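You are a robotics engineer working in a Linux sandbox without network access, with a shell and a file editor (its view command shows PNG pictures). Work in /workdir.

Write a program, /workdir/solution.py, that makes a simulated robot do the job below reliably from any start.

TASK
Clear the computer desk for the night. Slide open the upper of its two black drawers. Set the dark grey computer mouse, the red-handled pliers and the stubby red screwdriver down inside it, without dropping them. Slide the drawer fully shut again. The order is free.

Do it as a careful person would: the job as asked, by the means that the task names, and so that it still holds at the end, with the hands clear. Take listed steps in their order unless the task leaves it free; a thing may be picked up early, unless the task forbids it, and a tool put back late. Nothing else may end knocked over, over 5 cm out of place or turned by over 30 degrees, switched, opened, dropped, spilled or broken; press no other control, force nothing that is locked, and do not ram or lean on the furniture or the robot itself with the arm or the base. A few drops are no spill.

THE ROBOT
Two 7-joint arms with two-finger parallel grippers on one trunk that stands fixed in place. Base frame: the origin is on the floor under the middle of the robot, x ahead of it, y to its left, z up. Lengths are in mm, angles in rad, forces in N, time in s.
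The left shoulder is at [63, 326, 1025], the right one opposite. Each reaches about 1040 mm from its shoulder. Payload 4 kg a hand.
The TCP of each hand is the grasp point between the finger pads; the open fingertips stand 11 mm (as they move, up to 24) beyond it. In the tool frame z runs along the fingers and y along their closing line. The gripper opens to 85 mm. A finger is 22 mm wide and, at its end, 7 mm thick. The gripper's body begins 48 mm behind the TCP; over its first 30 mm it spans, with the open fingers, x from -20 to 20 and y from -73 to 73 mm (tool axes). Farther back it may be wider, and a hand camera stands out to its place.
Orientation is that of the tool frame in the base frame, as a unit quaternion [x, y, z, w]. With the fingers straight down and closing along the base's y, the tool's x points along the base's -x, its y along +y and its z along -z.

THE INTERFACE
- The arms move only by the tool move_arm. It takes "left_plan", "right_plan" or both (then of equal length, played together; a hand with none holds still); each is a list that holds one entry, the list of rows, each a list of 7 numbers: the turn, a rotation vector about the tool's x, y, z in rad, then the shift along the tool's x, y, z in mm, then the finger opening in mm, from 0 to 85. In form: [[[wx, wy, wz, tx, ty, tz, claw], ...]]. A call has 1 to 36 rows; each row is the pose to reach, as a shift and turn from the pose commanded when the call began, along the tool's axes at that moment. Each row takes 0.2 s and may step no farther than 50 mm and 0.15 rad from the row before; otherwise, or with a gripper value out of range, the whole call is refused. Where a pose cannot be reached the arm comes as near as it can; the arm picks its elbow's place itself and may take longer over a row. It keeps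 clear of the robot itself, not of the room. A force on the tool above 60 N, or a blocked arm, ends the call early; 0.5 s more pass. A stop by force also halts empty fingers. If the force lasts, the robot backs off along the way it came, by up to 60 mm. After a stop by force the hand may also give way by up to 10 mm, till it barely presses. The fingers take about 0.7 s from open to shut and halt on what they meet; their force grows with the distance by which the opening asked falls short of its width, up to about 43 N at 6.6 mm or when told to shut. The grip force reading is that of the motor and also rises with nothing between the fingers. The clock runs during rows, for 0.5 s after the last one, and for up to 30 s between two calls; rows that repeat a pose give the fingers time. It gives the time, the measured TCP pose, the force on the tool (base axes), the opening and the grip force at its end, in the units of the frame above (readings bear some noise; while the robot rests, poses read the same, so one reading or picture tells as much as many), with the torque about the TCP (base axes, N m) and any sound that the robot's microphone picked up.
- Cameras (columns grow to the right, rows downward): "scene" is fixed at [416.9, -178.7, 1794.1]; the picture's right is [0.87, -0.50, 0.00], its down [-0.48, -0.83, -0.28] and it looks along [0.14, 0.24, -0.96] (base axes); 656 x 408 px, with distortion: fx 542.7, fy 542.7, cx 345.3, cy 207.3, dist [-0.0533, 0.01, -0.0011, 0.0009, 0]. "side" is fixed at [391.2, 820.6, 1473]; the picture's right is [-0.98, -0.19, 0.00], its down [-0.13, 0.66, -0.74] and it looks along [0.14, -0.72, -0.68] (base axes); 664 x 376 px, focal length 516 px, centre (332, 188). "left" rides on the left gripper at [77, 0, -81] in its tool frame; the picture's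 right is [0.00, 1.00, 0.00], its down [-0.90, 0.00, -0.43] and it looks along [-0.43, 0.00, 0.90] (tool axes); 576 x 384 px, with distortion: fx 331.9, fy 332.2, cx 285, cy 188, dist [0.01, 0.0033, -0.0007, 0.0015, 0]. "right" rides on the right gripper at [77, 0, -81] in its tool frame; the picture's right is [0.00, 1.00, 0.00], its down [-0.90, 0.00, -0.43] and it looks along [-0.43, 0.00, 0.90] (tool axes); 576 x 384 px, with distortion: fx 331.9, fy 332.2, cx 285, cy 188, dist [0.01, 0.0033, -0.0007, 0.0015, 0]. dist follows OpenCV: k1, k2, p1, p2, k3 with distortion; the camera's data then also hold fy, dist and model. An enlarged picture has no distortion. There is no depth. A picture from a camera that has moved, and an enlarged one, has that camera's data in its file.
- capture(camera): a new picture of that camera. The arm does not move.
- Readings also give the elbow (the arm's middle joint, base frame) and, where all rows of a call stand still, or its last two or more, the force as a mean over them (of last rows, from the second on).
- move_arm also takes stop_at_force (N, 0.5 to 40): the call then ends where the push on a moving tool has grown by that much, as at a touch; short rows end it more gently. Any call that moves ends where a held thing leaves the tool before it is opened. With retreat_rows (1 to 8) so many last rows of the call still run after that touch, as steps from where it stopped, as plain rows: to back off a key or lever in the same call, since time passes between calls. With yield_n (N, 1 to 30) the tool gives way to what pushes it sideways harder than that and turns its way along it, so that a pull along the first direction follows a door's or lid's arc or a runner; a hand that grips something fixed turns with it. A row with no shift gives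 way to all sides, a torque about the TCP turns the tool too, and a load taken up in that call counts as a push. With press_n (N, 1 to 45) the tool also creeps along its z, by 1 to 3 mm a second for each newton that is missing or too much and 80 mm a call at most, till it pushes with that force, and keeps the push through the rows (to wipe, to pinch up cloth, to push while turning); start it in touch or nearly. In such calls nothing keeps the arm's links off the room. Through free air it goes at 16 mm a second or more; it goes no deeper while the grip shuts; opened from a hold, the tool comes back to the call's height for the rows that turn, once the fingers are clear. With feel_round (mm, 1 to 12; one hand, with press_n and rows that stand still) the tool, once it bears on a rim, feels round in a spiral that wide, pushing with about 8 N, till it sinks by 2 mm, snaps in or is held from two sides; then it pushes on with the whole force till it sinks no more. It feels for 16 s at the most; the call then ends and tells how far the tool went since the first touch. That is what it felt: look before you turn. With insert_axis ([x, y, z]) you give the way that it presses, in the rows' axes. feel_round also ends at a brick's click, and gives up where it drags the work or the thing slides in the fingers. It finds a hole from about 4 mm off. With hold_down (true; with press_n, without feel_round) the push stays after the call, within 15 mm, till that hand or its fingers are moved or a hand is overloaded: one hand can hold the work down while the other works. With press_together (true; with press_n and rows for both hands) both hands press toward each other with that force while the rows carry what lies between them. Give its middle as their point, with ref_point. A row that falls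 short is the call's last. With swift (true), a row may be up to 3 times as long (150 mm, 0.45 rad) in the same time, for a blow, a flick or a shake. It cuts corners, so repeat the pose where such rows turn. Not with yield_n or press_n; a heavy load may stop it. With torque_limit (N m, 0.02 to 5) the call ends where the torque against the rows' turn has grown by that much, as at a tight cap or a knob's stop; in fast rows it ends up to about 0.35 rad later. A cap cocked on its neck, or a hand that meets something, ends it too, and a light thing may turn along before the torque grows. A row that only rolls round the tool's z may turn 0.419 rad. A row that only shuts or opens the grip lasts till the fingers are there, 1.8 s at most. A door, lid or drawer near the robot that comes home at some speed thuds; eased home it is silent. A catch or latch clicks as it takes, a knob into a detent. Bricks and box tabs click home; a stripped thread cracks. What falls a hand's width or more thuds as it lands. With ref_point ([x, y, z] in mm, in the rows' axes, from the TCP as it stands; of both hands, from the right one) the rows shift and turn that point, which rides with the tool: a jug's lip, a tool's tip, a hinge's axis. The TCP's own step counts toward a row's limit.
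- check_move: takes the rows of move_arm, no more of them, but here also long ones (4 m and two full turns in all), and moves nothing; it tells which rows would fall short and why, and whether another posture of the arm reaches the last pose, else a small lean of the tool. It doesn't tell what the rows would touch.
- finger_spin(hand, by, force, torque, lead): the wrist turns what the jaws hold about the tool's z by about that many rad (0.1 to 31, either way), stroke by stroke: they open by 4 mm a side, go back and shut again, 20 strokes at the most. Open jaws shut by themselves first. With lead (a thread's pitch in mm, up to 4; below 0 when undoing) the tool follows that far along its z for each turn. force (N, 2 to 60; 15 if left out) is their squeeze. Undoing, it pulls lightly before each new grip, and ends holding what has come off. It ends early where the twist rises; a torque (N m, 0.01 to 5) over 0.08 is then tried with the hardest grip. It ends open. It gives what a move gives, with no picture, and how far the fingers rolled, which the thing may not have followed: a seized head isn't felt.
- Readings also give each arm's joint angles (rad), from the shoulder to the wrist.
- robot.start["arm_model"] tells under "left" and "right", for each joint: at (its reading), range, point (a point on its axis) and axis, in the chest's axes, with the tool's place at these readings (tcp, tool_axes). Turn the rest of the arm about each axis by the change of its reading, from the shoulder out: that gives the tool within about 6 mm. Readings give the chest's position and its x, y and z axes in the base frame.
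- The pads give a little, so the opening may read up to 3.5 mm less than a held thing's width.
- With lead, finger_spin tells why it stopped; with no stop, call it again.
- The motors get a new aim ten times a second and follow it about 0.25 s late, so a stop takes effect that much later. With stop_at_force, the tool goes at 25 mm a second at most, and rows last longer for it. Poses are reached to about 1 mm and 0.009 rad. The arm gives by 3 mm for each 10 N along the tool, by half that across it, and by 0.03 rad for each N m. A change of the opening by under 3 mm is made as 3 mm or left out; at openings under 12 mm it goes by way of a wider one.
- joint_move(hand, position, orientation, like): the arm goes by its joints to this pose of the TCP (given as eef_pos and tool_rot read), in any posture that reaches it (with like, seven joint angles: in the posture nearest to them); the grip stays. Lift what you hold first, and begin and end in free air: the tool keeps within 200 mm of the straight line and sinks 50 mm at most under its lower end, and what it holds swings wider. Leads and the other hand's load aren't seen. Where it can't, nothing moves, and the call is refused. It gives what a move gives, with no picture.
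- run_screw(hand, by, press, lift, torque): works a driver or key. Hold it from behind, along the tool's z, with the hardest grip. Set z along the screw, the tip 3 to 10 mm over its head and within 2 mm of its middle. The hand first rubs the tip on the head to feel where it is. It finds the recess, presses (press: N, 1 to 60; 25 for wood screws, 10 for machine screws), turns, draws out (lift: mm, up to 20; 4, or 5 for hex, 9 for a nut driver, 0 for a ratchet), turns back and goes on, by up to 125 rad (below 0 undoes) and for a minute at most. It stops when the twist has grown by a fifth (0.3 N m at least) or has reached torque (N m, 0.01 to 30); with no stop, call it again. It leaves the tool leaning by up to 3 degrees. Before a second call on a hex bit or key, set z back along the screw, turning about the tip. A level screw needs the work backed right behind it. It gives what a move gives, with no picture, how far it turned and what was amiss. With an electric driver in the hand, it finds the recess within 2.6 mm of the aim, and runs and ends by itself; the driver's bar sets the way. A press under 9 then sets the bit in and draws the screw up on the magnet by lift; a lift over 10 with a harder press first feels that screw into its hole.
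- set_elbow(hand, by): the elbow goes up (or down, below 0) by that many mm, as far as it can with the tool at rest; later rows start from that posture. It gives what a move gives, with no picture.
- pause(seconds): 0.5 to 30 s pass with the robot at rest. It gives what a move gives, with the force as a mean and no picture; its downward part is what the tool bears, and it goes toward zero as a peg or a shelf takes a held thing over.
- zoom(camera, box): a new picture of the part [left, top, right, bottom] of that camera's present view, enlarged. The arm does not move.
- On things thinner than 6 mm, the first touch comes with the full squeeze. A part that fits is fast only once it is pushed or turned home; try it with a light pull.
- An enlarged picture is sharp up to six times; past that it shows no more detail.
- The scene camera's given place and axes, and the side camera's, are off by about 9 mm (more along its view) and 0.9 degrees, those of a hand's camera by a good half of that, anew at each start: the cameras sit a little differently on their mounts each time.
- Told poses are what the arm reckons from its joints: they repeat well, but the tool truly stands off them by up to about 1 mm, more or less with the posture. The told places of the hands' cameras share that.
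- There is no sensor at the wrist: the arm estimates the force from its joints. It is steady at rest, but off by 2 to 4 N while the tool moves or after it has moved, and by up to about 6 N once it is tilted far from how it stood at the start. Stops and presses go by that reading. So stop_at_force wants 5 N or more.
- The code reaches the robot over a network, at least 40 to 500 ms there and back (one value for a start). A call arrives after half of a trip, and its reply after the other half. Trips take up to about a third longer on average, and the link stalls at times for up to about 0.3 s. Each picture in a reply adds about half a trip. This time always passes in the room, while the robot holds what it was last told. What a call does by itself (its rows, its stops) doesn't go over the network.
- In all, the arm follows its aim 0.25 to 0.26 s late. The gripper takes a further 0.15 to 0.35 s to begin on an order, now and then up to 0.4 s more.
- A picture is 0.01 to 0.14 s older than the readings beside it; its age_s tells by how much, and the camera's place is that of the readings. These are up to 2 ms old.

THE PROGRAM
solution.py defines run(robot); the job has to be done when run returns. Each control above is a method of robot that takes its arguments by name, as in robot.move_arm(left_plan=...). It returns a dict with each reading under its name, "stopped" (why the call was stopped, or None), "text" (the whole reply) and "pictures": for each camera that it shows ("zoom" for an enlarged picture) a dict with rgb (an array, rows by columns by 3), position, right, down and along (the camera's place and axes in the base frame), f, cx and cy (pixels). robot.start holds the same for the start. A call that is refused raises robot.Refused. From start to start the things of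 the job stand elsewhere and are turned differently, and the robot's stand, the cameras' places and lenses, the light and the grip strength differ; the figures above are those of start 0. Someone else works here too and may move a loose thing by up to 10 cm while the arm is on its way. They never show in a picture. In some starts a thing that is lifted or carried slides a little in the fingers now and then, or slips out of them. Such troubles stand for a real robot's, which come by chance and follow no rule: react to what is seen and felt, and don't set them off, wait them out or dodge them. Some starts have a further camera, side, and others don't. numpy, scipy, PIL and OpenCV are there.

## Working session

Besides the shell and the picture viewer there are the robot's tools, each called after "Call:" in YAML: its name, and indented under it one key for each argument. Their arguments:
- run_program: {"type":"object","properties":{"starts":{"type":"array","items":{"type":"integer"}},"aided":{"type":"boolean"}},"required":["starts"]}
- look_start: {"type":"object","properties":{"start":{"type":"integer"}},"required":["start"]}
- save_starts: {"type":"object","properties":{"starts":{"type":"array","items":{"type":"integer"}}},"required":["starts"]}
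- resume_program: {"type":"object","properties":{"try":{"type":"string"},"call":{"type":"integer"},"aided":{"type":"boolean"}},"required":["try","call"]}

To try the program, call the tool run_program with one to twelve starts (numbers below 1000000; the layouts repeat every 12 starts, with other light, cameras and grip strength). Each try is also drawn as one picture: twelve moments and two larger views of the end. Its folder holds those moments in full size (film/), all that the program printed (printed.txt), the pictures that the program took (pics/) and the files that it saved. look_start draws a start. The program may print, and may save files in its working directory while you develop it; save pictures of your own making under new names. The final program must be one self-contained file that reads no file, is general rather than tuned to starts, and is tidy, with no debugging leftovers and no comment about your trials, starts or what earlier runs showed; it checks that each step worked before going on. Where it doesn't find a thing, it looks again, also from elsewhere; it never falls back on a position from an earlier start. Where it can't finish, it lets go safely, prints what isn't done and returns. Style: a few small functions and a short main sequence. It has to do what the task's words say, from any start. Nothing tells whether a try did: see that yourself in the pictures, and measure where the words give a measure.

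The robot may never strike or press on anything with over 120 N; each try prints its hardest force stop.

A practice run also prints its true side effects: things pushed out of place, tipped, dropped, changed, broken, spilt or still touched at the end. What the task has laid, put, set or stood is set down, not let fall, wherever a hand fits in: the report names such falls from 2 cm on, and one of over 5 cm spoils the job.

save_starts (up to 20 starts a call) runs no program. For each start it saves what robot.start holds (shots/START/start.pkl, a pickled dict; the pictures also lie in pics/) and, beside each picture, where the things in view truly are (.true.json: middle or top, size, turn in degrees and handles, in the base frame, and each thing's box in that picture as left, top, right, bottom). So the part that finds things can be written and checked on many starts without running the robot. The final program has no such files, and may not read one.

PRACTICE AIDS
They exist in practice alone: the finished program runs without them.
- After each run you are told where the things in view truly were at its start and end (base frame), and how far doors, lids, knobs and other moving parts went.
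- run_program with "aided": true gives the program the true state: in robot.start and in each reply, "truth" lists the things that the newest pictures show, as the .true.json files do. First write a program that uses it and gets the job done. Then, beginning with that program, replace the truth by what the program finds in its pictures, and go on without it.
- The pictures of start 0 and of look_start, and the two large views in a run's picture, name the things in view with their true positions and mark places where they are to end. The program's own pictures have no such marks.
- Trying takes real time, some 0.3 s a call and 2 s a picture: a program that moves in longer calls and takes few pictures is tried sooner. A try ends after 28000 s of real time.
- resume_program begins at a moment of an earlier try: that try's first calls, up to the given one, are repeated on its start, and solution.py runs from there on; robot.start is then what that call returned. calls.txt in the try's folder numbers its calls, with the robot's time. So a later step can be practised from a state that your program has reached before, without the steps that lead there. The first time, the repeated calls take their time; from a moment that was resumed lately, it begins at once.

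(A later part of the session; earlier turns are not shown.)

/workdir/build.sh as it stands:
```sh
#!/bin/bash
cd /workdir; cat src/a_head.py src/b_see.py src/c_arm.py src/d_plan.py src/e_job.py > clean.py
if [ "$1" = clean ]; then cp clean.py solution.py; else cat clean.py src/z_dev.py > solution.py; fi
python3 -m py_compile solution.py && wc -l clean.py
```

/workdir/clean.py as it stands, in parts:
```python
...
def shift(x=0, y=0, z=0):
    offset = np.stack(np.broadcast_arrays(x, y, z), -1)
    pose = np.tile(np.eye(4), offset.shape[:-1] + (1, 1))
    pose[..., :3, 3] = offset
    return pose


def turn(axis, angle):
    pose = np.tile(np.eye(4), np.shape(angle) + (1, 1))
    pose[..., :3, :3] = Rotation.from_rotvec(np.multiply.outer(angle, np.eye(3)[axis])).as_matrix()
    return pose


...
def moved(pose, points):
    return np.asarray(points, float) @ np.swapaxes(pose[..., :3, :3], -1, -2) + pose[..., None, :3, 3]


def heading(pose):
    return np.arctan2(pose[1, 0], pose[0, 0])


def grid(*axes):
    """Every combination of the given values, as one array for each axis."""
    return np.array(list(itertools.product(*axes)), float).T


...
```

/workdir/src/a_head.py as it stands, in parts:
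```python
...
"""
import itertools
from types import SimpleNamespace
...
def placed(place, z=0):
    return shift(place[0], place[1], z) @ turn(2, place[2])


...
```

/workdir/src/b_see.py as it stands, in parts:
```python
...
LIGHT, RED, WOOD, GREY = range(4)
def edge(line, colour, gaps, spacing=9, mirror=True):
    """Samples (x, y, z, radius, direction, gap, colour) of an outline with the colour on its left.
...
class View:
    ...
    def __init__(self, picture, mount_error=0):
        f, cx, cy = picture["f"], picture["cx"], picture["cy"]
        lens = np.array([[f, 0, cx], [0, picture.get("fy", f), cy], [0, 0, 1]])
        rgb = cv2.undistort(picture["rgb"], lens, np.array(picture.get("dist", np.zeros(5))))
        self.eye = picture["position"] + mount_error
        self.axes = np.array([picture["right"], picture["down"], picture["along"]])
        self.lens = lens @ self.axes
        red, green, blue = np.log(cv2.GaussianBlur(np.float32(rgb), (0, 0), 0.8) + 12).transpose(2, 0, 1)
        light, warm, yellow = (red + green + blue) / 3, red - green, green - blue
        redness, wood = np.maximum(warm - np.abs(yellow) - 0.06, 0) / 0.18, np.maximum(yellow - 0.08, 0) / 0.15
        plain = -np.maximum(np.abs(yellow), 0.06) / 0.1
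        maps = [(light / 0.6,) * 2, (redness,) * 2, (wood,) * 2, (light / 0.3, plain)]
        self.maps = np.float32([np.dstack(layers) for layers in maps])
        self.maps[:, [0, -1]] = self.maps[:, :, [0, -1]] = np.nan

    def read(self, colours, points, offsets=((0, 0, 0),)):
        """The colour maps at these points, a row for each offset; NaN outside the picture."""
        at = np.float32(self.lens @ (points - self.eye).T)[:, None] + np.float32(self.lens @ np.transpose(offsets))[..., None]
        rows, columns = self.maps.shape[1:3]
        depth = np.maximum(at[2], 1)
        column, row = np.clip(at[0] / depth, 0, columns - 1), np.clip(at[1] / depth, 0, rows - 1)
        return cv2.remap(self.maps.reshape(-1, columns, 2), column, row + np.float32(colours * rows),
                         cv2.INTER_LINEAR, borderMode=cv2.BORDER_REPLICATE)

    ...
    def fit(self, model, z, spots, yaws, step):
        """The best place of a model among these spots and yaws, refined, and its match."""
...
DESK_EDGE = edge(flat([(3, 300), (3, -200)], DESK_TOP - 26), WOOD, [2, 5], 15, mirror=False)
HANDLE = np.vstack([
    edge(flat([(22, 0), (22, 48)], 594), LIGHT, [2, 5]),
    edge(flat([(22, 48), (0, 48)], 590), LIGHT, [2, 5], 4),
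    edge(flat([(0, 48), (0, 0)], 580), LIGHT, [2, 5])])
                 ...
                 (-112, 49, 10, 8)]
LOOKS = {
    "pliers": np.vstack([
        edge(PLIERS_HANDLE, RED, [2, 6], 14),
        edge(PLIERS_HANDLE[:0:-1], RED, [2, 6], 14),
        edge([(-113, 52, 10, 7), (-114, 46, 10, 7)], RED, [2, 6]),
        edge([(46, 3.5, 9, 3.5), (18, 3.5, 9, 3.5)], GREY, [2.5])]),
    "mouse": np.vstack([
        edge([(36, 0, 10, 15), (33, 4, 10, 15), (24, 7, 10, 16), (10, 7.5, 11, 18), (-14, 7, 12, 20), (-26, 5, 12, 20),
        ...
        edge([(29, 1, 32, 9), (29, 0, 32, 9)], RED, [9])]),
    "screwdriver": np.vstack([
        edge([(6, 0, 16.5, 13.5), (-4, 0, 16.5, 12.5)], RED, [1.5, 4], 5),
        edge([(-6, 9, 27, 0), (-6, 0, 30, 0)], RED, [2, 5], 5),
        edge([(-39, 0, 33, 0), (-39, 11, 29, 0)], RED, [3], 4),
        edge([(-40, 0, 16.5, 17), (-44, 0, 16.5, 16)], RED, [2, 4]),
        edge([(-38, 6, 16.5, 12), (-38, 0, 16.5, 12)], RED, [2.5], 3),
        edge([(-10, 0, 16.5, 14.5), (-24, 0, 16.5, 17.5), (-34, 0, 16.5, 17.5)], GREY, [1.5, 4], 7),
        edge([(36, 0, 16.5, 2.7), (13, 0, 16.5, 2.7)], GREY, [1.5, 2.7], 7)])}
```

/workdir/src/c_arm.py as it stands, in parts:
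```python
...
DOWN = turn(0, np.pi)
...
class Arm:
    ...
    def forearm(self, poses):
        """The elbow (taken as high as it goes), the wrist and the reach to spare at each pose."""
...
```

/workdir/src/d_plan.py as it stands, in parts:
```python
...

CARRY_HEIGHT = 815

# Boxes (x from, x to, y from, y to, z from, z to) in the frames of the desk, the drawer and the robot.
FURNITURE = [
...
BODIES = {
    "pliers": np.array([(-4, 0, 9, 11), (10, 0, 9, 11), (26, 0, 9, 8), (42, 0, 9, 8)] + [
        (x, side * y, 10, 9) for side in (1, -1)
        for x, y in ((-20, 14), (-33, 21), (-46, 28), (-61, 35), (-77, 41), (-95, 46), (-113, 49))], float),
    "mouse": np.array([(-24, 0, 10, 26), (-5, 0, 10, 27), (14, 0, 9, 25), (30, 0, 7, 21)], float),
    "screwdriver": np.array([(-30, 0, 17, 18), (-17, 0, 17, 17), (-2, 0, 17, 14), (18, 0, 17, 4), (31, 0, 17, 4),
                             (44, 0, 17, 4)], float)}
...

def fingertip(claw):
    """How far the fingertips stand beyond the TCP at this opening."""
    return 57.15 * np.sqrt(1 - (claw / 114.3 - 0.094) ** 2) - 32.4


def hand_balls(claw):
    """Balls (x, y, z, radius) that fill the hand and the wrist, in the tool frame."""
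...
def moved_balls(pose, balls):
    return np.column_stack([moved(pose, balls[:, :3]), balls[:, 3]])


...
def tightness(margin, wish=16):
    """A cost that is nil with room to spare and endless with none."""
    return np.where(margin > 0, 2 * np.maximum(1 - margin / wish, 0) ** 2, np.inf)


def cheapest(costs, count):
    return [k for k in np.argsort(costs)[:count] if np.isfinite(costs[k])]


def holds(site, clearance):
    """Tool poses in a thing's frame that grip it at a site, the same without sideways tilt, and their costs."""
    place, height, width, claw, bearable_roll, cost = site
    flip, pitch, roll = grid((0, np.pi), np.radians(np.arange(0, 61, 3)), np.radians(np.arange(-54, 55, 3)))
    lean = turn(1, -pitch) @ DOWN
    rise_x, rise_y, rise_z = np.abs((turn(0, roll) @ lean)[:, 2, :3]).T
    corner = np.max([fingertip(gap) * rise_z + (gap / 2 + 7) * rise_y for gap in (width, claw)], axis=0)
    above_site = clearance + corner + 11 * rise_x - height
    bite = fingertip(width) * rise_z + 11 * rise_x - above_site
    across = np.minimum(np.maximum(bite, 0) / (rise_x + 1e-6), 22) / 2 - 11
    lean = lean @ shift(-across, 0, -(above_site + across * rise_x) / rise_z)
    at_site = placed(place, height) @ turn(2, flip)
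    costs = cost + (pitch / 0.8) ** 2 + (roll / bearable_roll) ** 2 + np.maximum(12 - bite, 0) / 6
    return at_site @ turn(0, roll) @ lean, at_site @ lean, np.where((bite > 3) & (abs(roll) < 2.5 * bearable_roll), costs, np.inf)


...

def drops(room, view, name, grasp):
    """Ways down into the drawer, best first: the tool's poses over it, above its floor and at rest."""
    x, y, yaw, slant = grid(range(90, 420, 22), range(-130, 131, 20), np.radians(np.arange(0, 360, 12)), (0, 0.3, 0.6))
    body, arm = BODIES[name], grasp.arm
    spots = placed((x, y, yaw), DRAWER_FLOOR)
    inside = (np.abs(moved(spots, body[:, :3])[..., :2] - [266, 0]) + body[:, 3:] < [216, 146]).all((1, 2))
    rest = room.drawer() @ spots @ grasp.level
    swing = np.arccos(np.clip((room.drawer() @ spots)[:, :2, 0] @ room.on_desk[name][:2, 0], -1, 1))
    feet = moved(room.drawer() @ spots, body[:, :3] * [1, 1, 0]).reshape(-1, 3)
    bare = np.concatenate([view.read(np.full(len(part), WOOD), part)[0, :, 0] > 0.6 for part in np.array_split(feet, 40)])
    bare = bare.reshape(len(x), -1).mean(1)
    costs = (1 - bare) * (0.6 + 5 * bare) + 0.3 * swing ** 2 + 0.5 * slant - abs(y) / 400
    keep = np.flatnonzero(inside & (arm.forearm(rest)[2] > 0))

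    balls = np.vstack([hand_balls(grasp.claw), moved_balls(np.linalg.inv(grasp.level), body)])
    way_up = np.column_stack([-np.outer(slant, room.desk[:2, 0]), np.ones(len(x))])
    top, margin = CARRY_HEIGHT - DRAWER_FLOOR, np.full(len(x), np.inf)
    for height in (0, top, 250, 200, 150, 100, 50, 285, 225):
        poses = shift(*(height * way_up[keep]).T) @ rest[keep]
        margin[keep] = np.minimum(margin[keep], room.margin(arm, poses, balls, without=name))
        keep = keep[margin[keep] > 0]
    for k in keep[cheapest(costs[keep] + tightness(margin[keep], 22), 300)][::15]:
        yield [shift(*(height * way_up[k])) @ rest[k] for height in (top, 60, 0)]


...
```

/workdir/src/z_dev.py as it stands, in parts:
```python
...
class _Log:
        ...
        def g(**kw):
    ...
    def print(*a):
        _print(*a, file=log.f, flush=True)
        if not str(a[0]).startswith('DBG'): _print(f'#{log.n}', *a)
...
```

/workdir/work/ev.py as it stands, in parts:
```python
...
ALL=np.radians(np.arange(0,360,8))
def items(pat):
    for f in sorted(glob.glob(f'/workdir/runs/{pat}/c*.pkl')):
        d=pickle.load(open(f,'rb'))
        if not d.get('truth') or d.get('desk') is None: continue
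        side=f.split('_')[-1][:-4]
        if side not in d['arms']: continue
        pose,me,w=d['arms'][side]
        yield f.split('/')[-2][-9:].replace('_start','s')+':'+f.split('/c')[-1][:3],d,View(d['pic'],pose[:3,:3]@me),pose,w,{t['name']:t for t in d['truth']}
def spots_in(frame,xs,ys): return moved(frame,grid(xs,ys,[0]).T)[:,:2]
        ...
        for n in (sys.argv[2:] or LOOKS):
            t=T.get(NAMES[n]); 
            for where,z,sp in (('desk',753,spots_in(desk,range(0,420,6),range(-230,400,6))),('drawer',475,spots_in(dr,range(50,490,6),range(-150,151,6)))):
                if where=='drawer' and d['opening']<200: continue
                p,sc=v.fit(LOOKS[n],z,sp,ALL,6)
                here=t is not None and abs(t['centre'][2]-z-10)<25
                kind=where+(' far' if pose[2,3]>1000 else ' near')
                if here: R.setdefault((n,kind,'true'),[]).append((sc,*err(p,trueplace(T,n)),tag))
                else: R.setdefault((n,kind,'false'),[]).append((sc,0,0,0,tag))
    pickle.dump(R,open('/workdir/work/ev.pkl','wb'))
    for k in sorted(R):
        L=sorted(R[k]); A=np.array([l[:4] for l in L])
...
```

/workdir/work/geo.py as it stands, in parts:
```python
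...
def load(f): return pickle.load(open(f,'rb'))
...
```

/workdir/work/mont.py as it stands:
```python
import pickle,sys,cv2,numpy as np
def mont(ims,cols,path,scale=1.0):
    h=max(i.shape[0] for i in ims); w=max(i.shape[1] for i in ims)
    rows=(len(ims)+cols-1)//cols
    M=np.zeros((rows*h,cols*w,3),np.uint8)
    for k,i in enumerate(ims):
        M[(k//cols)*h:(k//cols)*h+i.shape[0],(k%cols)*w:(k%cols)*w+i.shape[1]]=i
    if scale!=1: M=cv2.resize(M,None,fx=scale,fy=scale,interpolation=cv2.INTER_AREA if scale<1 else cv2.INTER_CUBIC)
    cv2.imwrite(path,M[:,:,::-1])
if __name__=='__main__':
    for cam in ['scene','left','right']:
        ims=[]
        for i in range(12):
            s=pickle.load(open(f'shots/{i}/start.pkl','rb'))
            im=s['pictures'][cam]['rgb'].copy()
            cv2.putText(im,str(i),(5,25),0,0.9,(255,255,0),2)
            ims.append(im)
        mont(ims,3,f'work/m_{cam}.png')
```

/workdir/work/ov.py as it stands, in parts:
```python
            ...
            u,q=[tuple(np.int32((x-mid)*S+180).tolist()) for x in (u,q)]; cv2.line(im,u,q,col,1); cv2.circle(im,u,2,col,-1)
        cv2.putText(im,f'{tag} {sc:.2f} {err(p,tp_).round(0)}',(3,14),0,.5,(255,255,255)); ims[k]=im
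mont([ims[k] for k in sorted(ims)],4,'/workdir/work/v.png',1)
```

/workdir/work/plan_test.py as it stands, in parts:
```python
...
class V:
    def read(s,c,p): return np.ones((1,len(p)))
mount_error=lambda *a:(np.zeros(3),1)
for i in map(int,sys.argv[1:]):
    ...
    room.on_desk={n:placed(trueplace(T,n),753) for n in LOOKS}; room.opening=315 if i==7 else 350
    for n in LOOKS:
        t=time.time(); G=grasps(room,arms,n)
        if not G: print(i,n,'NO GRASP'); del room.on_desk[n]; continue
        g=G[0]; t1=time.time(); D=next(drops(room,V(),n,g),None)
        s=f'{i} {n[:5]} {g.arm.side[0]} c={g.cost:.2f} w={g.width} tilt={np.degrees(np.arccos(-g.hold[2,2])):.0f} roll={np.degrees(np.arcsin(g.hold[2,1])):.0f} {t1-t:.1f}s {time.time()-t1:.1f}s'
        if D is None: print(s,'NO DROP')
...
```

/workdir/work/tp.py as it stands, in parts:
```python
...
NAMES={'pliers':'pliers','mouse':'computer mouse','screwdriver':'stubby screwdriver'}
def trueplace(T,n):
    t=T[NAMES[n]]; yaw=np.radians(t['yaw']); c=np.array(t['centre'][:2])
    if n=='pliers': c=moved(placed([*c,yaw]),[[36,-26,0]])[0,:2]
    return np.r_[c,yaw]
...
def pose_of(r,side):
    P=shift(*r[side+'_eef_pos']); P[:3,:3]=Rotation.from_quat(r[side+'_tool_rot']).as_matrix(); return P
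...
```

```bash
cd /workdir && python3 - <<'EOF'
p='/workdir/src/b_see.py'; s=open(p).read()
a=s.index('    "screwdriver": np.vstack'); 
s=s[:a]+'''    "screwdriver": np.vstack([
        edge([(6, 0, 12, 13.3), (-4, 0, 13, 12.5)], RED, [1.5, 4], 5),
        edge([(-5, 9, 24, 0), (-5, 0, 27, 0)], RED, [2, 5], 5),
        edge([(-37.5, 0, 33.5, 0), (-38, 11, 29.5, 0)], RED, [3], 4),
        edge([(-40, 0, 17, 17), (-44, 0, 17.5, 16)], RED, [2, 4]),
        edge([(-38, 6, 17, 12), (-38, 0, 17, 12)], RED, [2.5], 3),
        edge([(-10, 0, 13.7, 14.5), (-24, 0, 15.3, 17.5), (-34, 0, 16.5, 17.5)], GREY, [2, 5], 5),
        edge([(35, 0, 8.5, 2.7), (13, 0, 11, 2.7)], GREY, [1.5, 2.7], 8)])}
'''
open(p,'w').write(s)
p='/workdir/work/ev.py'; s=open(p).read()
s=s.replace("                if here: R","""                if here:
                    a=v.lens@(np.array(t['centre'])-v.eye); a=a[:2]/a[2]
                    if not(50<a[0]<526 and 30<a[1]<330) or (a[1]>250 and not 190<a[0]<390): continue
                if here: R""")
open(p,'w').write(s)
EOF
(OMP_NUM_THREADS=1 python3 work/ev.py '009*' mouse pliers > work/ev1.txt &  OMP_NUM_THREADS=1 python3 work/ev.py '009*' screwdriver > work/ev2.txt; wait); cat work/ev1.txt work/ev2.txt | cut -c1-260
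```

```text
('mouse', 'desk far', 'false') 41 top ['0.65 09s7:316', '0.70 09s7:176', '0.70 09s7:215']
('mouse', 'desk far', 'true') 20 ok 20 score [0.92 0.93 0.94] med|e| [3.3  3.56 1.48] max [7.38 9.05 4.56] low ['0.92 09s9:005', '0.93 9s10:058', '0.93 9s10:005'] bad []
('mouse', 'desk near', 'false') 43 top ['0.69 09s9:169', '0.77 09s1:129', '0.84 09s1:127']
('mouse', 'desk near', 'true') 19 ok 19 score [0.87 0.91 0.96] med|e| [1.54 1.67 0.48] max [4.63 3.25 4.56] low ['0.87 9s10:035', '0.87 09s3:036', '0.92 09s9:032'] bad []
('mouse', 'drawer far', 'false') 14 top ['0.58 09s3:059', '0.58 9s10:058', '0.61 09s8:093']
('mouse', 'drawer far', 'true') 25 ok 25 score [0.65 0.66 0.74] med|e| [2.54 2.94 2.48] max [ 6.4  10.5   7.44] low ['0.65 09s9:189', '0.65 09s9:081', '0.66 09s9:163'] bad []
('mouse', 'drawer near', 'false') 27 top ['0.71 09s3:038', '0.72 9s10:037', '0.72 09s9:034']
('mouse', 'drawer near', 'true') 19 ok 9 score [0.74 0.77 0.79] med|e| [1.04 1.93 1.48] max [2.75 6.42 4.96] low ['0.74 09s9:078', '0.78 09s7:173', '0.78 09s8:119'] bad ['0.60 09s7:230', '0.64 09s7:232', '0.64 9s10:120']
('pliers', 'desk far', 'false') 39 top ['0.33 09s9:232', '0.34 09s8:093', '0.35 09s8:122']
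('pliers', 'desk far', 'true') 10 ok 10 score [0.92 0.94 0.95] med|e| [2.83 3.79 1.24] max [6.25 7.7  1.52] low ['0.92 9s10:005', '0.94 09s3:030', '0.94 09s9:005'] bad []
('pliers', 'desk near', 'false') 54 top ['0.35 09s3:138', '0.38 09s8:099', '0.38 09s8:101']
('pliers', 'desk near', 'true') 10 ok 10 score [0.82 0.96 0.98] med|e| [0.8  0.85 0.72] max [3.75 4.37 1.52] low ['0.82 09s3:038', '0.98 9s10:035', '0.98 09s8:072'] bad []
('pliers', 'drawer far', 'false') 15 top ['0.23 09s7:442', '0.23 09s7:379', '0.24 09s7:316']
('pliers', 'drawer far', 'true') 30 ok 30 score [0.77 0.79 0.86] med|e| [4.11 4.48 0.52] max [7.09 9.04 1.48] low ['0.77 09s3:162', '0.77 09s3:088', '0.79 09s3:148'] bad []
('pliers', 'drawer near', 'false') 16 top ['0.41 9s10:037', '0.44 09s3:036', '0.45 09s3:038']
('pliers', 'drawer near', 'true') 19 ok 18 score [0.37 0.5  0.92] med|e| [2.67 2.83 0.52] max [15.34 16.38  8.48] low ['0.37 09s3:065', '0.39 9s10:066', '0.54 9s10:064'] bad ['0.40 09s9:169']
('screwdriver', 'desk far', 'false') 9 top ['0.53 09s7:316', '0.58 09s7:379', '0.58 09s7:442']
('screwdriver', 'desk far', 'true') 52 ok 52 score [0.74 0.76 0.85] med|e| [2.27 2.61 1.  ] max [9.89 9.37 3.96] low ['0.74 09s8:122', '0.74 09s1:029', '0.75 09s1:095'] bad []
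('screwdriver', 'desk near', 'false') 3 top ['0.00 09s7:250', '0.21 09s8:145', '0.24 09s1:147']
('screwdriver', 'desk near', 'true') 47 ok 47 score [0.73 0.81 0.93] med|e| [1.37 1.19 1.  ] max [4.39 4.59 3.  ] low ['0.73 09s3:036', '0.77 09s3:093', '0.78 09s7:155'] bad []
('screwdriver', 'drawer far', 'false') 39 top ['0.48 09s3:059', '0.48 9s10:058', '0.48 09s8:122']
('screwdriver', 'drawer far', 'true') 6 ok 6 score [0.56 0.6  0.89] med|e| [0.57 4.62 0.76] max [2.92 8.28 7.96] low ['0.56 09s8:148', '0.64 09s1:150', '0.89 09s7:316'] bad []
('screwdriver', 'drawer near', 'false') 67 top ['0.54 09s7:230', '0.55 09s8:070', '0.56 09s9:032']
('screwdriver', 'drawer near', 'true') 3 ok 3 score [0.64 0.66 0.77] med|e| [1.36 3.   1.48] max [2.01 5.3  3.  ] low ['0.64 09s8:145', '0.77 09s1:147', '0.92 09s7:250'] bad []
```

```bash
cd /workdir && python3 - <<'EOF'
p='/workdir/src/b_see.py'; s=open(p).read()
s=s.replace('''    def read(self''','''    def without(self, balls):
        """This view with the red of some balls (x, y, z, radius) wiped out."""
        view = copy.deepcopy(self)
        for *centre, radius in balls:
            x, y, depth = self.lens @ (centre - self.eye)
            if depth > 50:
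                cv2.circle(view.maps[RED], (int(x / depth), int(y / depth)), int(self.focus * (radius + 9) / depth), 0, -1)
        return view

    def read(self''')
s=s.replace('''        self.eye = picture["position"] + mount_error''','''        self.eye, self.focus = picture["position"] + mount_error, f''')
# order: most distinctive first
a=s.index('    "mouse": np.vstack'); b=s.index('    "screwdriver": np.vstack')
mouse=s[a:b]; screw=s[b:]
s=s[:a]+screw.rstrip()[:-1]+",\n"+mouse.rstrip()[:-1]+"}\n"
s=s.replace("LOOKS = {","# The most distinctive thing comes first.\nLOOKS = {")
open(p,'w').write(s)
p='/workdir/src/a_head.py'; s=open(p).read()
s=s.replace("import itertools","import copy\nimport itertools")
open(p,'w').write(s)
p='/workdir/work/ev.py'; s=open(p).read()
s=s.replace("ALL=np","exec(open('/workdir/src/c_arm.py').read()+open('/workdir/src/d_plan.py').read())\nALL=np")
s=s.replace("            t=T.get(NAMES[n]); ","""            t=T.get(NAMES[n]); K=list(LOOKS)
            vv=v.without([b for m in K[:K.index(n)] if NAMES[m] in T for b in moved_balls(placed(trueplace(T,m),T[NAMES[m]]['foot_top_z'][0]),BODIES[m])])""")
s=s.replace("p,sc=v.fit(","p,sc=vv.fit(")
open(p,'w').write(s)
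EOF
(OMP_NUM_THREADS=1 python3 work/ev.py '009*' mouse > work/ev1.txt &  OMP_NUM_THREADS=1 python3 work/ev.py '009*' screwdriver > work/ev2.txt; wait); cat work/ev1.txt work/ev2.txt | cut -c1-260
```

```text
('mouse', 'desk far', 'false') 41 top ['0.51 09s1:175', '0.51 09s9:163', '0.67 09s1:124']
('mouse', 'desk far', 'true') 20 ok 20 score [0.92 0.93 0.94] med|e| [3.3  3.56 1.48] max [7.38 9.05 4.56] low ['0.92 09s9:005', '0.93 9s10:058', '0.93 9s10:005'] bad []
('mouse', 'desk near', 'false') 43 top ['0.43 09s7:232', '0.53 09s7:230', '0.63 09s9:160']
('mouse', 'desk near', 'true') 19 ok 19 score [0.87 0.91 0.96] med|e| [1.54 1.67 0.48] max [4.63 3.25 4.56] low ['0.87 9s10:035', '0.87 09s3:036', '0.92 09s9:032'] bad []
('mouse', 'drawer far', 'false') 14 top ['0.38 09s7:111', '0.39 09s7:033', '0.52 09s9:055']
('mouse', 'drawer far', 'true') 25 ok 25 score [0.65 0.66 0.74] med|e| [2.54 2.94 2.48] max [ 6.26 10.14  7.44] low ['0.65 09s9:189', '0.65 09s9:081', '0.66 09s9:163'] bad []
('mouse', 'drawer near', 'false') 27 top ['0.49 9s10:064', '0.52 09s7:153', '0.54 09s9:060']
('mouse', 'drawer near', 'true') 19 ok 9 score [0.74 0.77 0.79] med|e| [1.04 1.93 1.48] max [2.75 6.42 4.96] low ['0.74 09s9:078', '0.78 09s7:173', '0.78 09s8:119'] bad ['0.33 09s9:169', '0.43 09s7:232', '0.60 09s7:230']
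('screwdriver', 'desk far', 'false') 9 top ['0.26 09s7:253', '0.26 09s1:150', '0.26 09s8:192']
('screwdriver', 'desk far', 'true') 52 ok 52 score [0.74 0.76 0.85] med|e| [2.27 2.61 1.  ] max [9.89 9.37 3.96] low ['0.74 09s8:122', '0.74 09s1:029', '0.75 09s1:095'] bad []
('screwdriver', 'desk near', 'false') 3 top ['0.00 09s7:250', '0.21 09s8:145', '0.24 09s1:147']
('screwdriver', 'desk near', 'true') 47 ok 47 score [0.73 0.81 0.93] med|e| [1.37 1.19 1.  ] max [4.39 4.59 3.  ] low ['0.73 09s3:036', '0.77 09s3:093', '0.78 09s7:155'] bad []
('screwdriver', 'drawer far', 'false') 39 top ['0.34 09s1:124', '0.38 09s7:215', '0.39 09s7:176']
('screwdriver', 'drawer far', 'true') 6 ok 6 score [0.56 0.6  0.89] med|e| [0.57 4.62 0.76] max [2.92 8.28 7.96] low ['0.56 09s8:148', '0.64 09s1:150', '0.89 09s7:316'] bad []
('screwdriver', 'drawer near', 'false') 67 top ['0.47 09s7:232', '0.48 9s10:096', '0.54 09s7:230']
('screwdriver', 'drawer near', 'true') 3 ok 3 score [0.64 0.66 0.77] med|e| [1.36 3.   1.48] max [2.01 5.3  3.  ] low ['0.64 09s8:145', '0.77 09s1:147', '0.92 09s7:250'] bad []
```

```bash
cd /workdir && cat > work/fp.py <<'EOF'
import sys; sys.path.insert(0,'/workdir/work')
from ev import *
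from mont import mont
want=[a.split('/') for a in sys.argv[1:]]; ims={}
for tag,d,v,pose,w,T in items('0*'):
    for k,(n,where,t) in enumerate(want):
        if t!=tag: continue
        n=[m for m in LOOKS if m.startswith(n)][0]; K=list(LOOKS)
        vv=v.without([b for m in K[:K.index(n)] if NAMES[m] in T for b in moved_balls(placed(trueplace(T,m),T[NAMES[m]]['foot_top_z'][0]),BODIES[m])])
        desk=d['desk']; dr=desk@shift(-d['opening'])
        z,sp=(753,spots_in(desk,range(0,420,6),range(-230,400,6))) if where=='t' else (475,spots_in(dr,range(50,490,6),range(-150,151,6)))
        p,sc=vv.fit(LOOKS[n],z,sp,ALL,6); im=d['pic']['rgb'].copy()
        im[vv.maps[RED][...,0]>.5]=(255,0,255)
        a=(moved(placed(p,z),LOOKS[n][:,:3])-v.eye)@v.lens.T
        for u in a[:,:2]/a[:,2:]: cv2.circle(im,(int(u[0]),int(u[1])),1,(0,255,0),-1)
        cv2.putText(im,f'{tag} {sc:.2f}',(3,14),0,.5,(255,255,0)); ims[k]=im
mont([ims[k] for k in sorted(ims)],3,'/workdir/work/v.png',.8)
EOF
python3 work/fp.py m/t/09s1:124 m/t/09s9:160 m/t/09s1:175 m/d/09s9:055 m/d/09s9:060 s/d/09s7:230
```

```text
(no output)
```

View /workdir/work/v.png

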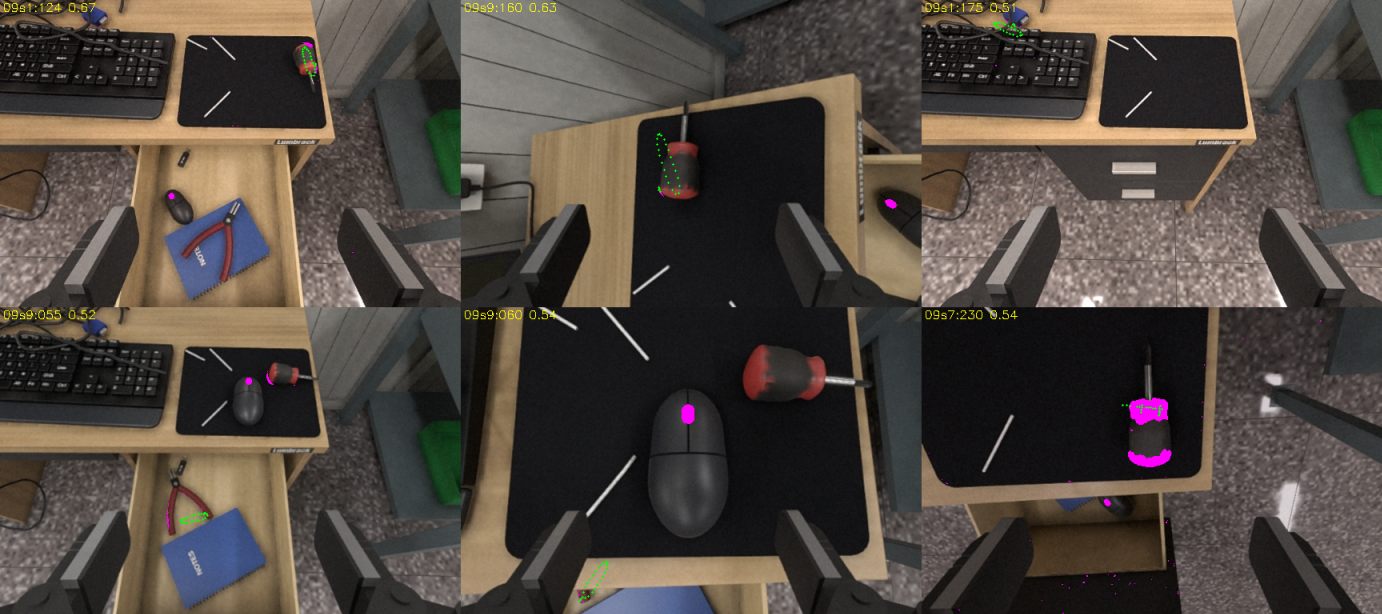

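```bash
cd /workdir && sed -i 's/(radius + 9)/(radius + 15)/; s/np.abs(yellow) - 0.06, 0) \/ 0.18/np.abs(yellow) - 0.08, 0) \/ 0.17/' src/b_see.py && python3 - <<'EOF'
p='/workdir/src/d_plan.py'; s=open(p).read()
a=s.index('    "screwdriver": np.array'); b=s.index('def fingertip')
s=s[:a]+'''    "screwdriver": np.array([(-32, 0, 17, 18), (-18, 0, 15, 16), (-2, 0, 13, 13), (18, 0, 10, 4), (31, 0, 9, 4),
                             (44, 0, 8, 4)], float)}

# Where a thing can be gripped: place on it, height, width, cost.
SITES = {"pliers": [((4, 0, 0), 9, 21, 0), ((-55, 32, -0.45), 10, 16, 3), ((-55, -32, 0.45), 10, 16, 3)],
         "mouse": [((-4, 0, 0), 12, 54, 0)],
         "screwdriver": [((-26, 0, 0), 16, 35, 0)]}


'''+s[b:]
a=s.index('def holds('); b=s.index('def drops(')
s=s[:a]+'''def leans(height, claws, clearance):
    """Tool poses that grip a spot at this height over a surface, the same without sideways tilt, and their costs."""
    flip, pitch, roll = grid((0, np.pi), np.radians(np.arange(0, 67, 3)), np.radians(np.arange(-12, 13, 3)))
    lean = turn(1, -pitch) @ DOWN
    rise_x, rise_y, rise_z = np.abs((turn(0, roll) @ lean)[:, 2, :3]).T
    corner = np.max([fingertip(claw) * rise_z + (claw / 2 + 7) * rise_y for claw in claws], axis=0)
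    above_spot = clearance + corner + 11 * rise_x - height
    bite = fingertip(min(claws)) * rise_z + 11 * rise_x - above_spot
    across = np.minimum(np.maximum(bite, 0) / (rise_x + 1e-6), 22) / 2 - 11
    lean = lean @ shift(-across, 0, -(above_spot + across * rise_x) / rise_z)
    costs = (pitch / 0.8) ** 2 + (roll / 0.1) ** 2 + np.maximum(12 - bite, 0) / 6
    return turn(2, flip) @ turn(0, roll) @ lean, turn(2, flip) @ lean, np.where(bite > 4, costs, np.inf)


def grasps(room, arms, name):
    """Ways to take a thing off the desk, best first. Fingers that come askew turn it as they shut."""
    found = []
    for arm, (place, height, width, cost), skew in itertools.product(arms, SITES[name], SKEWS):
        claw, site = min(85, width + 23 + 45 * abs(skew)), placed(place, height)
        tilted, level, costs = leans(height, (width, claw), 4.5 if name == "mouse" else 2.5)
        holds = site @ turn(2, skew) @ tilted
        keep = np.flatnonzero(np.isfinite(costs) & (arm.forearm(room.on_desk[name] @ holds)[2] > 0))
        approach = room.on_desk[name] @ holds[keep, None] @ shift(z=[0, -15, -30, -60])
        margin = np.minimum(room.margin(arm, approach, hand_balls(claw)).min(1),
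                            room.margin(arm, approach[:, -1], hand_balls(85)))
        costs = cost + (skew / 0.25) ** 2 + costs[keep] + tightness(margin)
        found += [SimpleNamespace(cost=costs[k], arm=arm, hold=holds[keep[k]], level=site @ level[keep[k]],
                                  width=width, claw=claw, skew=skew) for k in cheapest(costs, 2)]
    return sorted(found, key=lambda grasp: grasp.cost)


'''+s[b:]
s=s.replace("CARRY_HEIGHT = 815\n","CARRY_HEIGHT = 815\nSKEWS = np.arange(-0.6, 0.61, 0.1)\n")
open(p,'w').write(s)
p='/workdir/work/plan_test.py'; s=open(p).read()
s=s.replace("lambda *a:(np.zeros(3),1)","lambda *a:np.zeros(3)").replace("np.ones((1,len(p)))","np.ones((1,len(p),2))").replace("w={g.width}","w={g.width} skew={np.degrees(g.skew):.0f}").replace("np.arcsin(g.hold[2,1])","np.arcsin(g.hold[2,1])").replace("    for n in LOOKS:\n        t=","    for n in ('pliers','mouse','screwdriver'):\n        t=")
open(p,'w').write(s)
EOF
./build.sh; python3 work/plan_test.py 0 1 2 3 4 5 6 7 8 9 10 11 | cut -c1-130
```

```text
767 clean.py
0 plier l c=1.26 w=21 skew=-0 tilt=27 roll=0 1.3s 1.2s rest [242. -70. 499.] z [ 0.44 -0.09 -0.89] slant 0.0
0 mouse l c=1.02 w=54 skew=-0 tilt=24 roll=0 0.3s 1.0s rest [257.  50. 498.] z [ 0.41 -0.   -0.91] slant 0.0
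0 screw r c=1.01 w=35 skew=6 tilt=42 roll=0 0.3s 0.4s rest [349. -74. 497.] z [ 0.65 -0.14 -0.74] slant 0.3
1 plier l c=1.76 w=21 skew=-0 tilt=42 roll=0 0.9s 0.5s rest [284. -87. 498.] z [ 0.54 -0.39 -0.74] slant 0.0
1 mouse r c=1.27 w=54 skew=-0 tilt=33 roll=0 0.2s 0.4s rest [258.  85. 498.] z [ 0.44  0.32 -0.84] slant 0.0
1 screw r c=0.72 w=35 skew=-0 tilt=39 roll=0 0.3s 0.4s rest [327.  10. 498.] z [ 0.63 -0.   -0.78] slant 0.3
2 plier l c=1.76 w=21 skew=-0 tilt=42 roll=0 0.9s 0.5s rest [284. -87. 498.] z [ 0.54 -0.39 -0.74] slant 0.0
2 mouse r c=1.27 w=54 skew=-0 tilt=33 roll=0 0.2s 0.4s rest [258.  85. 498.] z [ 0.44  0.32 -0.84] slant 0.0
2 screw r c=0.35 w=35 skew=-0 tilt=27 roll=0 0.5s 0.4s rest [166.  87. 498.] z [ 0.23  0.39 -0.89] slant 0.0
3 plier l c=2.09 w=21 skew=-0 tilt=48 roll=0 0.9s 0.3s rest [348. -87. 497.] z [ 0.68 -0.3  -0.67] slant 0.3
3 mouse r c=1.10 w=54 skew=-0 tilt=27 roll=0 0.2s 0.6s rest [235.  68. 498.] z [ 0.44  0.09 -0.89] slant 0.0
3 screw r c=8.52 w=35 skew=-34 tilt=63 roll=3 0.1s 0.2s NO DROP
4 plier l c=1.64 w=21 skew=-0 tilt=39 roll=0 0.9s 0.6s rest [285. -87. 498.] z [ 0.51 -0.37 -0.78] slant 0.0
4 mouse l c=1.27 w=54 skew=-0 tilt=33 roll=0 0.2s 0.6s rest [258.  85. 498.] z [ 0.44  0.32 -0.84] slant 0.0
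4 screw r c=0.52 w=35 skew=-0 tilt=33 roll=0 0.3s 0.3s rest [168.  58. 498.] z [ 0.17  0.52 -0.84] slant 0.0
5 plier l c=1.43 w=21 skew=-0 tilt=33 roll=0 1.2s 0.8s rest [263. -69. 499.] z [ 0.5  -0.22 -0.84] slant 0.0
5 mouse r c=0.96 w=54 skew=-0 tilt=21 roll=0 0.3s 0.6s rest [257.  50. 498.] z [ 0.36 -0.   -0.93] slant 0.0
5 screw r c=0.04 w=35 skew=-0 tilt=9 roll=0 0.7s 0.5s rest [156.  74. 497.] z [ 0.13  0.09 -0.99] slant 0.0
6 plier l c=1.43 w=21 skew=-0 tilt=33 roll=0 1.2s 0.8s rest [263. -69. 499.] z [ 0.5  -0.22 -0.84] slant 0.0
6 mouse r c=0.96 w=54 skew=-0 tilt=21 roll=0 0.3s 0.7s rest [257.  50. 498.] z [ 0.36 -0.   -0.93] slant 0.0
6 screw r c=0.21 w=35 skew=-0 tilt=21 roll=0 0.5s 0.5s rest [173.  82. 498.] z [ 0.29  0.21 -0.93] slant 0.0
7 plier l c=1.02 w=21 skew=-0 tilt=15 roll=0 0.8s 0.7s rest [169. -50. 499.] z [ 0.26 -0.   -0.97] slant 0.0
7 mouse l c=0.75 w=54 skew=-0 tilt=0 roll=0 0.3s 0.9s rest [174.  50. 495.] z [ 0. -0. -1.] slant 0.0
7 screw l c=0.00 w=35 skew=-0 tilt=0 roll=0 0.7s 0.7s rest [262.  70. 496.] z [ 0.  0. -1.] slant 0.3
8 plier l c=1.76 w=21 skew=-0 tilt=42 roll=0 0.9s 0.5s rest [284. -87. 498.] z [ 0.54 -0.39 -0.74] slant 0.0
8 mouse r c=1.27 w=54 skew=-0 tilt=33 roll=0 0.2s 0.4s rest [258.  85. 498.] z [ 0.44  0.32 -0.84] slant 0.0
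8 screw l c=1.68 w=35 skew=-0 tilt=57 roll=0 0.2s 0.3s rest [371. -50. 494.] z [ 0.68 -0.49 -0.54] slant 0.6
9 plier l c=1.64 w=21 skew=-0 tilt=39 roll=0 0.9s 0.7s rest [285. -87. 498.] z [ 0.51 -0.37 -0.78] slant 0.0
9 mouse l c=1.27 w=54 skew=-0 tilt=33 roll=0 0.2s 0.6s rest [258.  85. 498.] z [ 0.44  0.32 -0.84] slant 0.0
9 screw r c=7.69 w=35 skew=-34 tilt=57 roll=3 0.1s 0.2s rest [368.  40. 496.] z [ 0.68  0.49 -0.54] slant 0.3
10 plier l c=1.43 w=21 skew=-0 tilt=33 roll=0 1.2s 0.9s rest [263. -69. 499.] z [ 0.5  -0.22 -0.84] slant 0.0
10 mouse r c=0.96 w=54 skew=-0 tilt=21 roll=0 0.3s 0.6s rest [257.  50. 498.] z [ 0.36 -0.   -0.93] slant 0.0
10 screw l c=3.27 w=35 skew=17 tilt=57 roll=-3 0.2s 0.3s rest [370. -90. 496.] z [ 0.68 -0.49 -0.54] slant 0.6
11 plier l c=1.76 w=21 skew=-0 tilt=42 roll=0 0.9s 0.5s rest [284. -87. 498.] z [ 0.54 -0.39 -0.74] slant 0.0
11 mouse r c=1.27 w=54 skew=-0 tilt=33 roll=0 0.2s 0.4s rest [258.  85. 498.] z [ 0.44  0.32 -0.84] slant 0.0
11 screw l c=1.24 w=35 skew=-0 tilt=51 roll=0 0.3s 0.4s rest [390. -60. 496.] z [ 0.63 -0.46 -0.63] slant 0.6
```

```bash
cd /workdir && cat > work/inhand.py <<'EOF'
import sys,glob,pickle; sys.path.insert(0,'/workdir/work')
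from tp import *
for f in sorted(glob.glob(f'/workdir/runs/{sys.argv[1]}/hist.pkl')):
    h=pickle.load(open(f,'rb')); last={}
    for n,side,r in h:
        T={t['name']:t for t in r.get('truth') or []}; P=pose_of(r,side); g=r[side+'_grasp_force']; w=r[side+'_grip_width']
        for nm,full in NAMES.items():
            t=T.get(full)
            if not t: continue
            c=np.array(t['centre']); rel=P[:3,:3].T@(c-P[:3,3]); held=g>15 and w>2 and np.linalg.norm(rel)<75
            if nm in last:
                c0,rel0,held0,y0,w0=last[nm]
                if held and held0 and (np.linalg.norm(rel-rel0)>2.5 or abs(w-w0)>1.5): print(f.split('/')[-2],n,nm,'slid',(rel-rel0).round(0),'tilt',t['tilt'],'w',w0,w,'z',round(P[2,3]))
                if not held and not held0 and np.linalg.norm(c-c0)>6 and c0[2]>700: print(f.split('/')[-2],n,nm,'moved',c0,c,'yaw',y0,t['yaw'],'tcp',P[:3,3].round())
            last[nm]=(c,rel,held,t['yaw'],w)
EOF
python3 work/inhand.py '009*'; cat > work/t12.py <<'EOF'
import sys; sys.path.insert(0,'/workdir/work')
from ev import *
near=range(-48,49,3)
for tag,d,v,pose,w,T in items(sys.argv[1]):
    if pose[2,3]<1000 or d['opening']>200 or 'desk upper drawer' not in T: continue
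    desk=d['desk']; yaws=heading(desk)+np.radians(np.arange(-4,4.1,.5))
    e,em=v.fit(DESK_EDGE,0,spots_in(desk,near,[0]),yaws,3); F=placed(e)
    p,m=v.fit(HANDLE,0,spots_in(F,range(-200,10,3),near),[e[2],e[2]+.002],3)
    x,y,_=moved(np.linalg.inv(F),[[*p[:2],0]])[0]; H=np.array(T['desk upper drawer']['handles'][0][:2])
    print(tag,'x %.1f'%x,'edge %.2f handle %.2f'%(em,m),'err',p[:2]-H,'yaw %.1f'%np.degrees(e[2]))
EOF
python3 work/t12.py '009*'
```

```text
009_start3 51 pliers slid [ 3.  0. -2.] tilt 3 w 22.0 22.0 z 506
009_start7 168 mouse slid [-1.  0. -3.] tilt 12 w 53.6 53.6 z 502
009_start9 47 pliers slid [ 1.  1. -2.] tilt 1 w 22.1 22.1 z 499
09s1:005 x 1.0 edge 0.68 handle 0.88 err [ 2.3  -0.87] yaw 0.8
09s1:175 x 1.0 edge 0.69 handle 0.87 err [ 2.52 -4.36] yaw 0.7
9s10:005 x 2.1 edge 0.66 handle 0.80 err [3.13 3.85] yaw 0.7
9s10:154 x 1.2 edge 0.65 handle 0.86 err [ 0.13 -3.66] yaw 1.2
9s10:168 x 1.4 edge 0.66 handle 0.86 err [-0.87 -3.84] yaw 1.2
9s10:182 x 1.2 edge 0.65 handle 0.86 err [-0.26 -3.27] yaw 1.2
09s3:005 x 1.2 edge 0.61 handle 0.84 err [-0.52  4.09] yaw 1.3
09s3:220 x 0.3 edge 0.71 handle 0.87 err [-8.76 -0.05] yaw 0.9
09s3:234 x 0.0 edge 0.72 handle 0.86 err [-7.06 -0.13] yaw 1.1
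09s3:248 x 0.0 edge 0.72 handle 0.87 err [-7.42  0.16] yaw 1.0
09s7:005 x 3.1 edge 0.70 handle 0.83 err [-3.83  6.6 ] yaw 46.2
09s7:472 x 2.8 edge 0.71 handle 0.83 err [-3.97  5.8 ] yaw 46.3
09s8:005 x 0.2 edge 0.64 handle 0.90 err [3.07 5.51] yaw 1.1
09s8:192 x -1.6 edge 0.65 handle 0.89 err [3.12 5.83] yaw 1.8
09s9:005 x -0.1 edge 0.71 handle 0.85 err [-3.67  8.29] yaw 1.4
09s9:257 x -0.2 edge 0.64 handle 0.86 err [-4.05  1.41] yaw 0.7
```

```bash
cd /workdir && sed -n '/plan pliers/,/set down/p' runs/009_start1/log.txt | cut -c1-140 | grep -v check | head -16; ls runs/009_start1/c0[3-6]*.pkl | sed 's/.*\/c//; s/_.*//' | tr '\n' ' '; grep -E '^  #(4|28|29|3[0-3]) ' runs/009_start7/log.txt | cut -c1-150
```

```text
DBG plan pliers left 2.9983873118569226 16 [ 0.39 -0.13 -0.91] [[  0.26  -0.31  -0.91]
 [224.87  26.22 500.3 ]]
  #72 capture {'camera': 'left'}
DBG relocate pliers [922.96  47.66   0.  ] 0.9161572999592069
  #73 move l t=94 p=[839, 90, 838] F=[0.0, 0.0, 0.2] w=85.3 g=0.0 q=[0.6, 1.4, 1.7, 0.7, 1.4, -1.4, -2.6]   
  #74 capture {'camera': 'left'}
DBG relocate pliers [922.61  48.86   0.01] 0.9172357336267248
  #75 move l t=97 p=[839, 90, 838] F=[0.0, 0.0, -0.5] w=34.6 g=0.0 q=[0.6, 1.4, 1.7, 0.7, 1.4, -1.4, -2.6]   
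  #76 move l t=98 p=[841, 90, 833] F=[0.6, -0.1, 0.5] w=34.6 g=0.2 q=[0.6, 1.5, 1.7, 0.7, 1.4, -1.4, -2.6]   
  #77 move l t=102 p=[861, 82, 783] F=[0.0, 0.1, 0.4] w=34.6 g=0.0 q=[0.5, 1.5, 1.7, 0.5, 1.4, -1.3, -2.7] {'stop': 8}  
  #78 move l t=104 p=[861, 82, 784] F=[0.3, 1.7, 2.2] w=17.6 g=29.4 q=[0.5, 1.5, 1.7, 0.5, 1.4, -1.3, -2.7]   
  #79 move l t=106 p=[861, 82, 846] F=[0.3, -0.2, -4.5] w=17.6 g=29.4 q=[0.5, 1.4, 1.7, 0.4, 1.4, -1.3, -2.8]   
  #80 capture {'camera': 'left'}
  #81 move l t=107 p=[833, 42, 844] F=[-1.9, 1.1, -2.5] w=17.6 g=29.3 q=[0.6, 1.4, 1.7, 0.6, 1.4, -1.4, -2.6]   
  #82 capture {'camera': 'left'}
  #83 move l t=110 p=[556, 65, 845] F=[-0.4, -0.3, -3.7] w=17.6 g=29.9 q=[1.2, 1.4, 1.8, 1.9, 1.4, -1.7, -1.6]   
  #4 move r t=22 p=[400, 332, 1042] F=[0.4, 0.5, -0.2] w=85.3 g=0.0 q=[1.0, 0.6, -0.4, 1.4, 1.2, 0.6, -1.3]   
  #28 move l t=78 p=[359, 295, 768] F=[1.4, -0.5, -0.8] w=42.1 g=0.0 q=[-0.4, 0.9, -1.0, 2.2, 1.1, 0.9, -0.5]   
  #29 move l t=80 p=[359, 294, 767] F=[1.6, -0.6, -0.3] w=85.3 g=0.0 q=[-0.4, 0.9, -1.0, 2.2, 1.1, 0.9, -0.5]   
  #31 move l t=82 p=[358, 295, 880] F=[1.2, -0.9, -0.4] w=85.3 g=0.0 q=[-0.6, 0.7, -1.2, 2.1, 0.8, 1.2, -0.3]   
  #32 move l t=86 p=[417, 354, 1040] F=[-1.2, 2.4, -1.3] w=85.3 g=0.1 q=[-1.3, -0.6, -1.3, 2.2, 0.2, 0.5, -1.1]   
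  #33 capture {'camera': 'left'}ls: cannot access 'runs/009_start1/c0[3-6]*.pkl': No such file or directory
```

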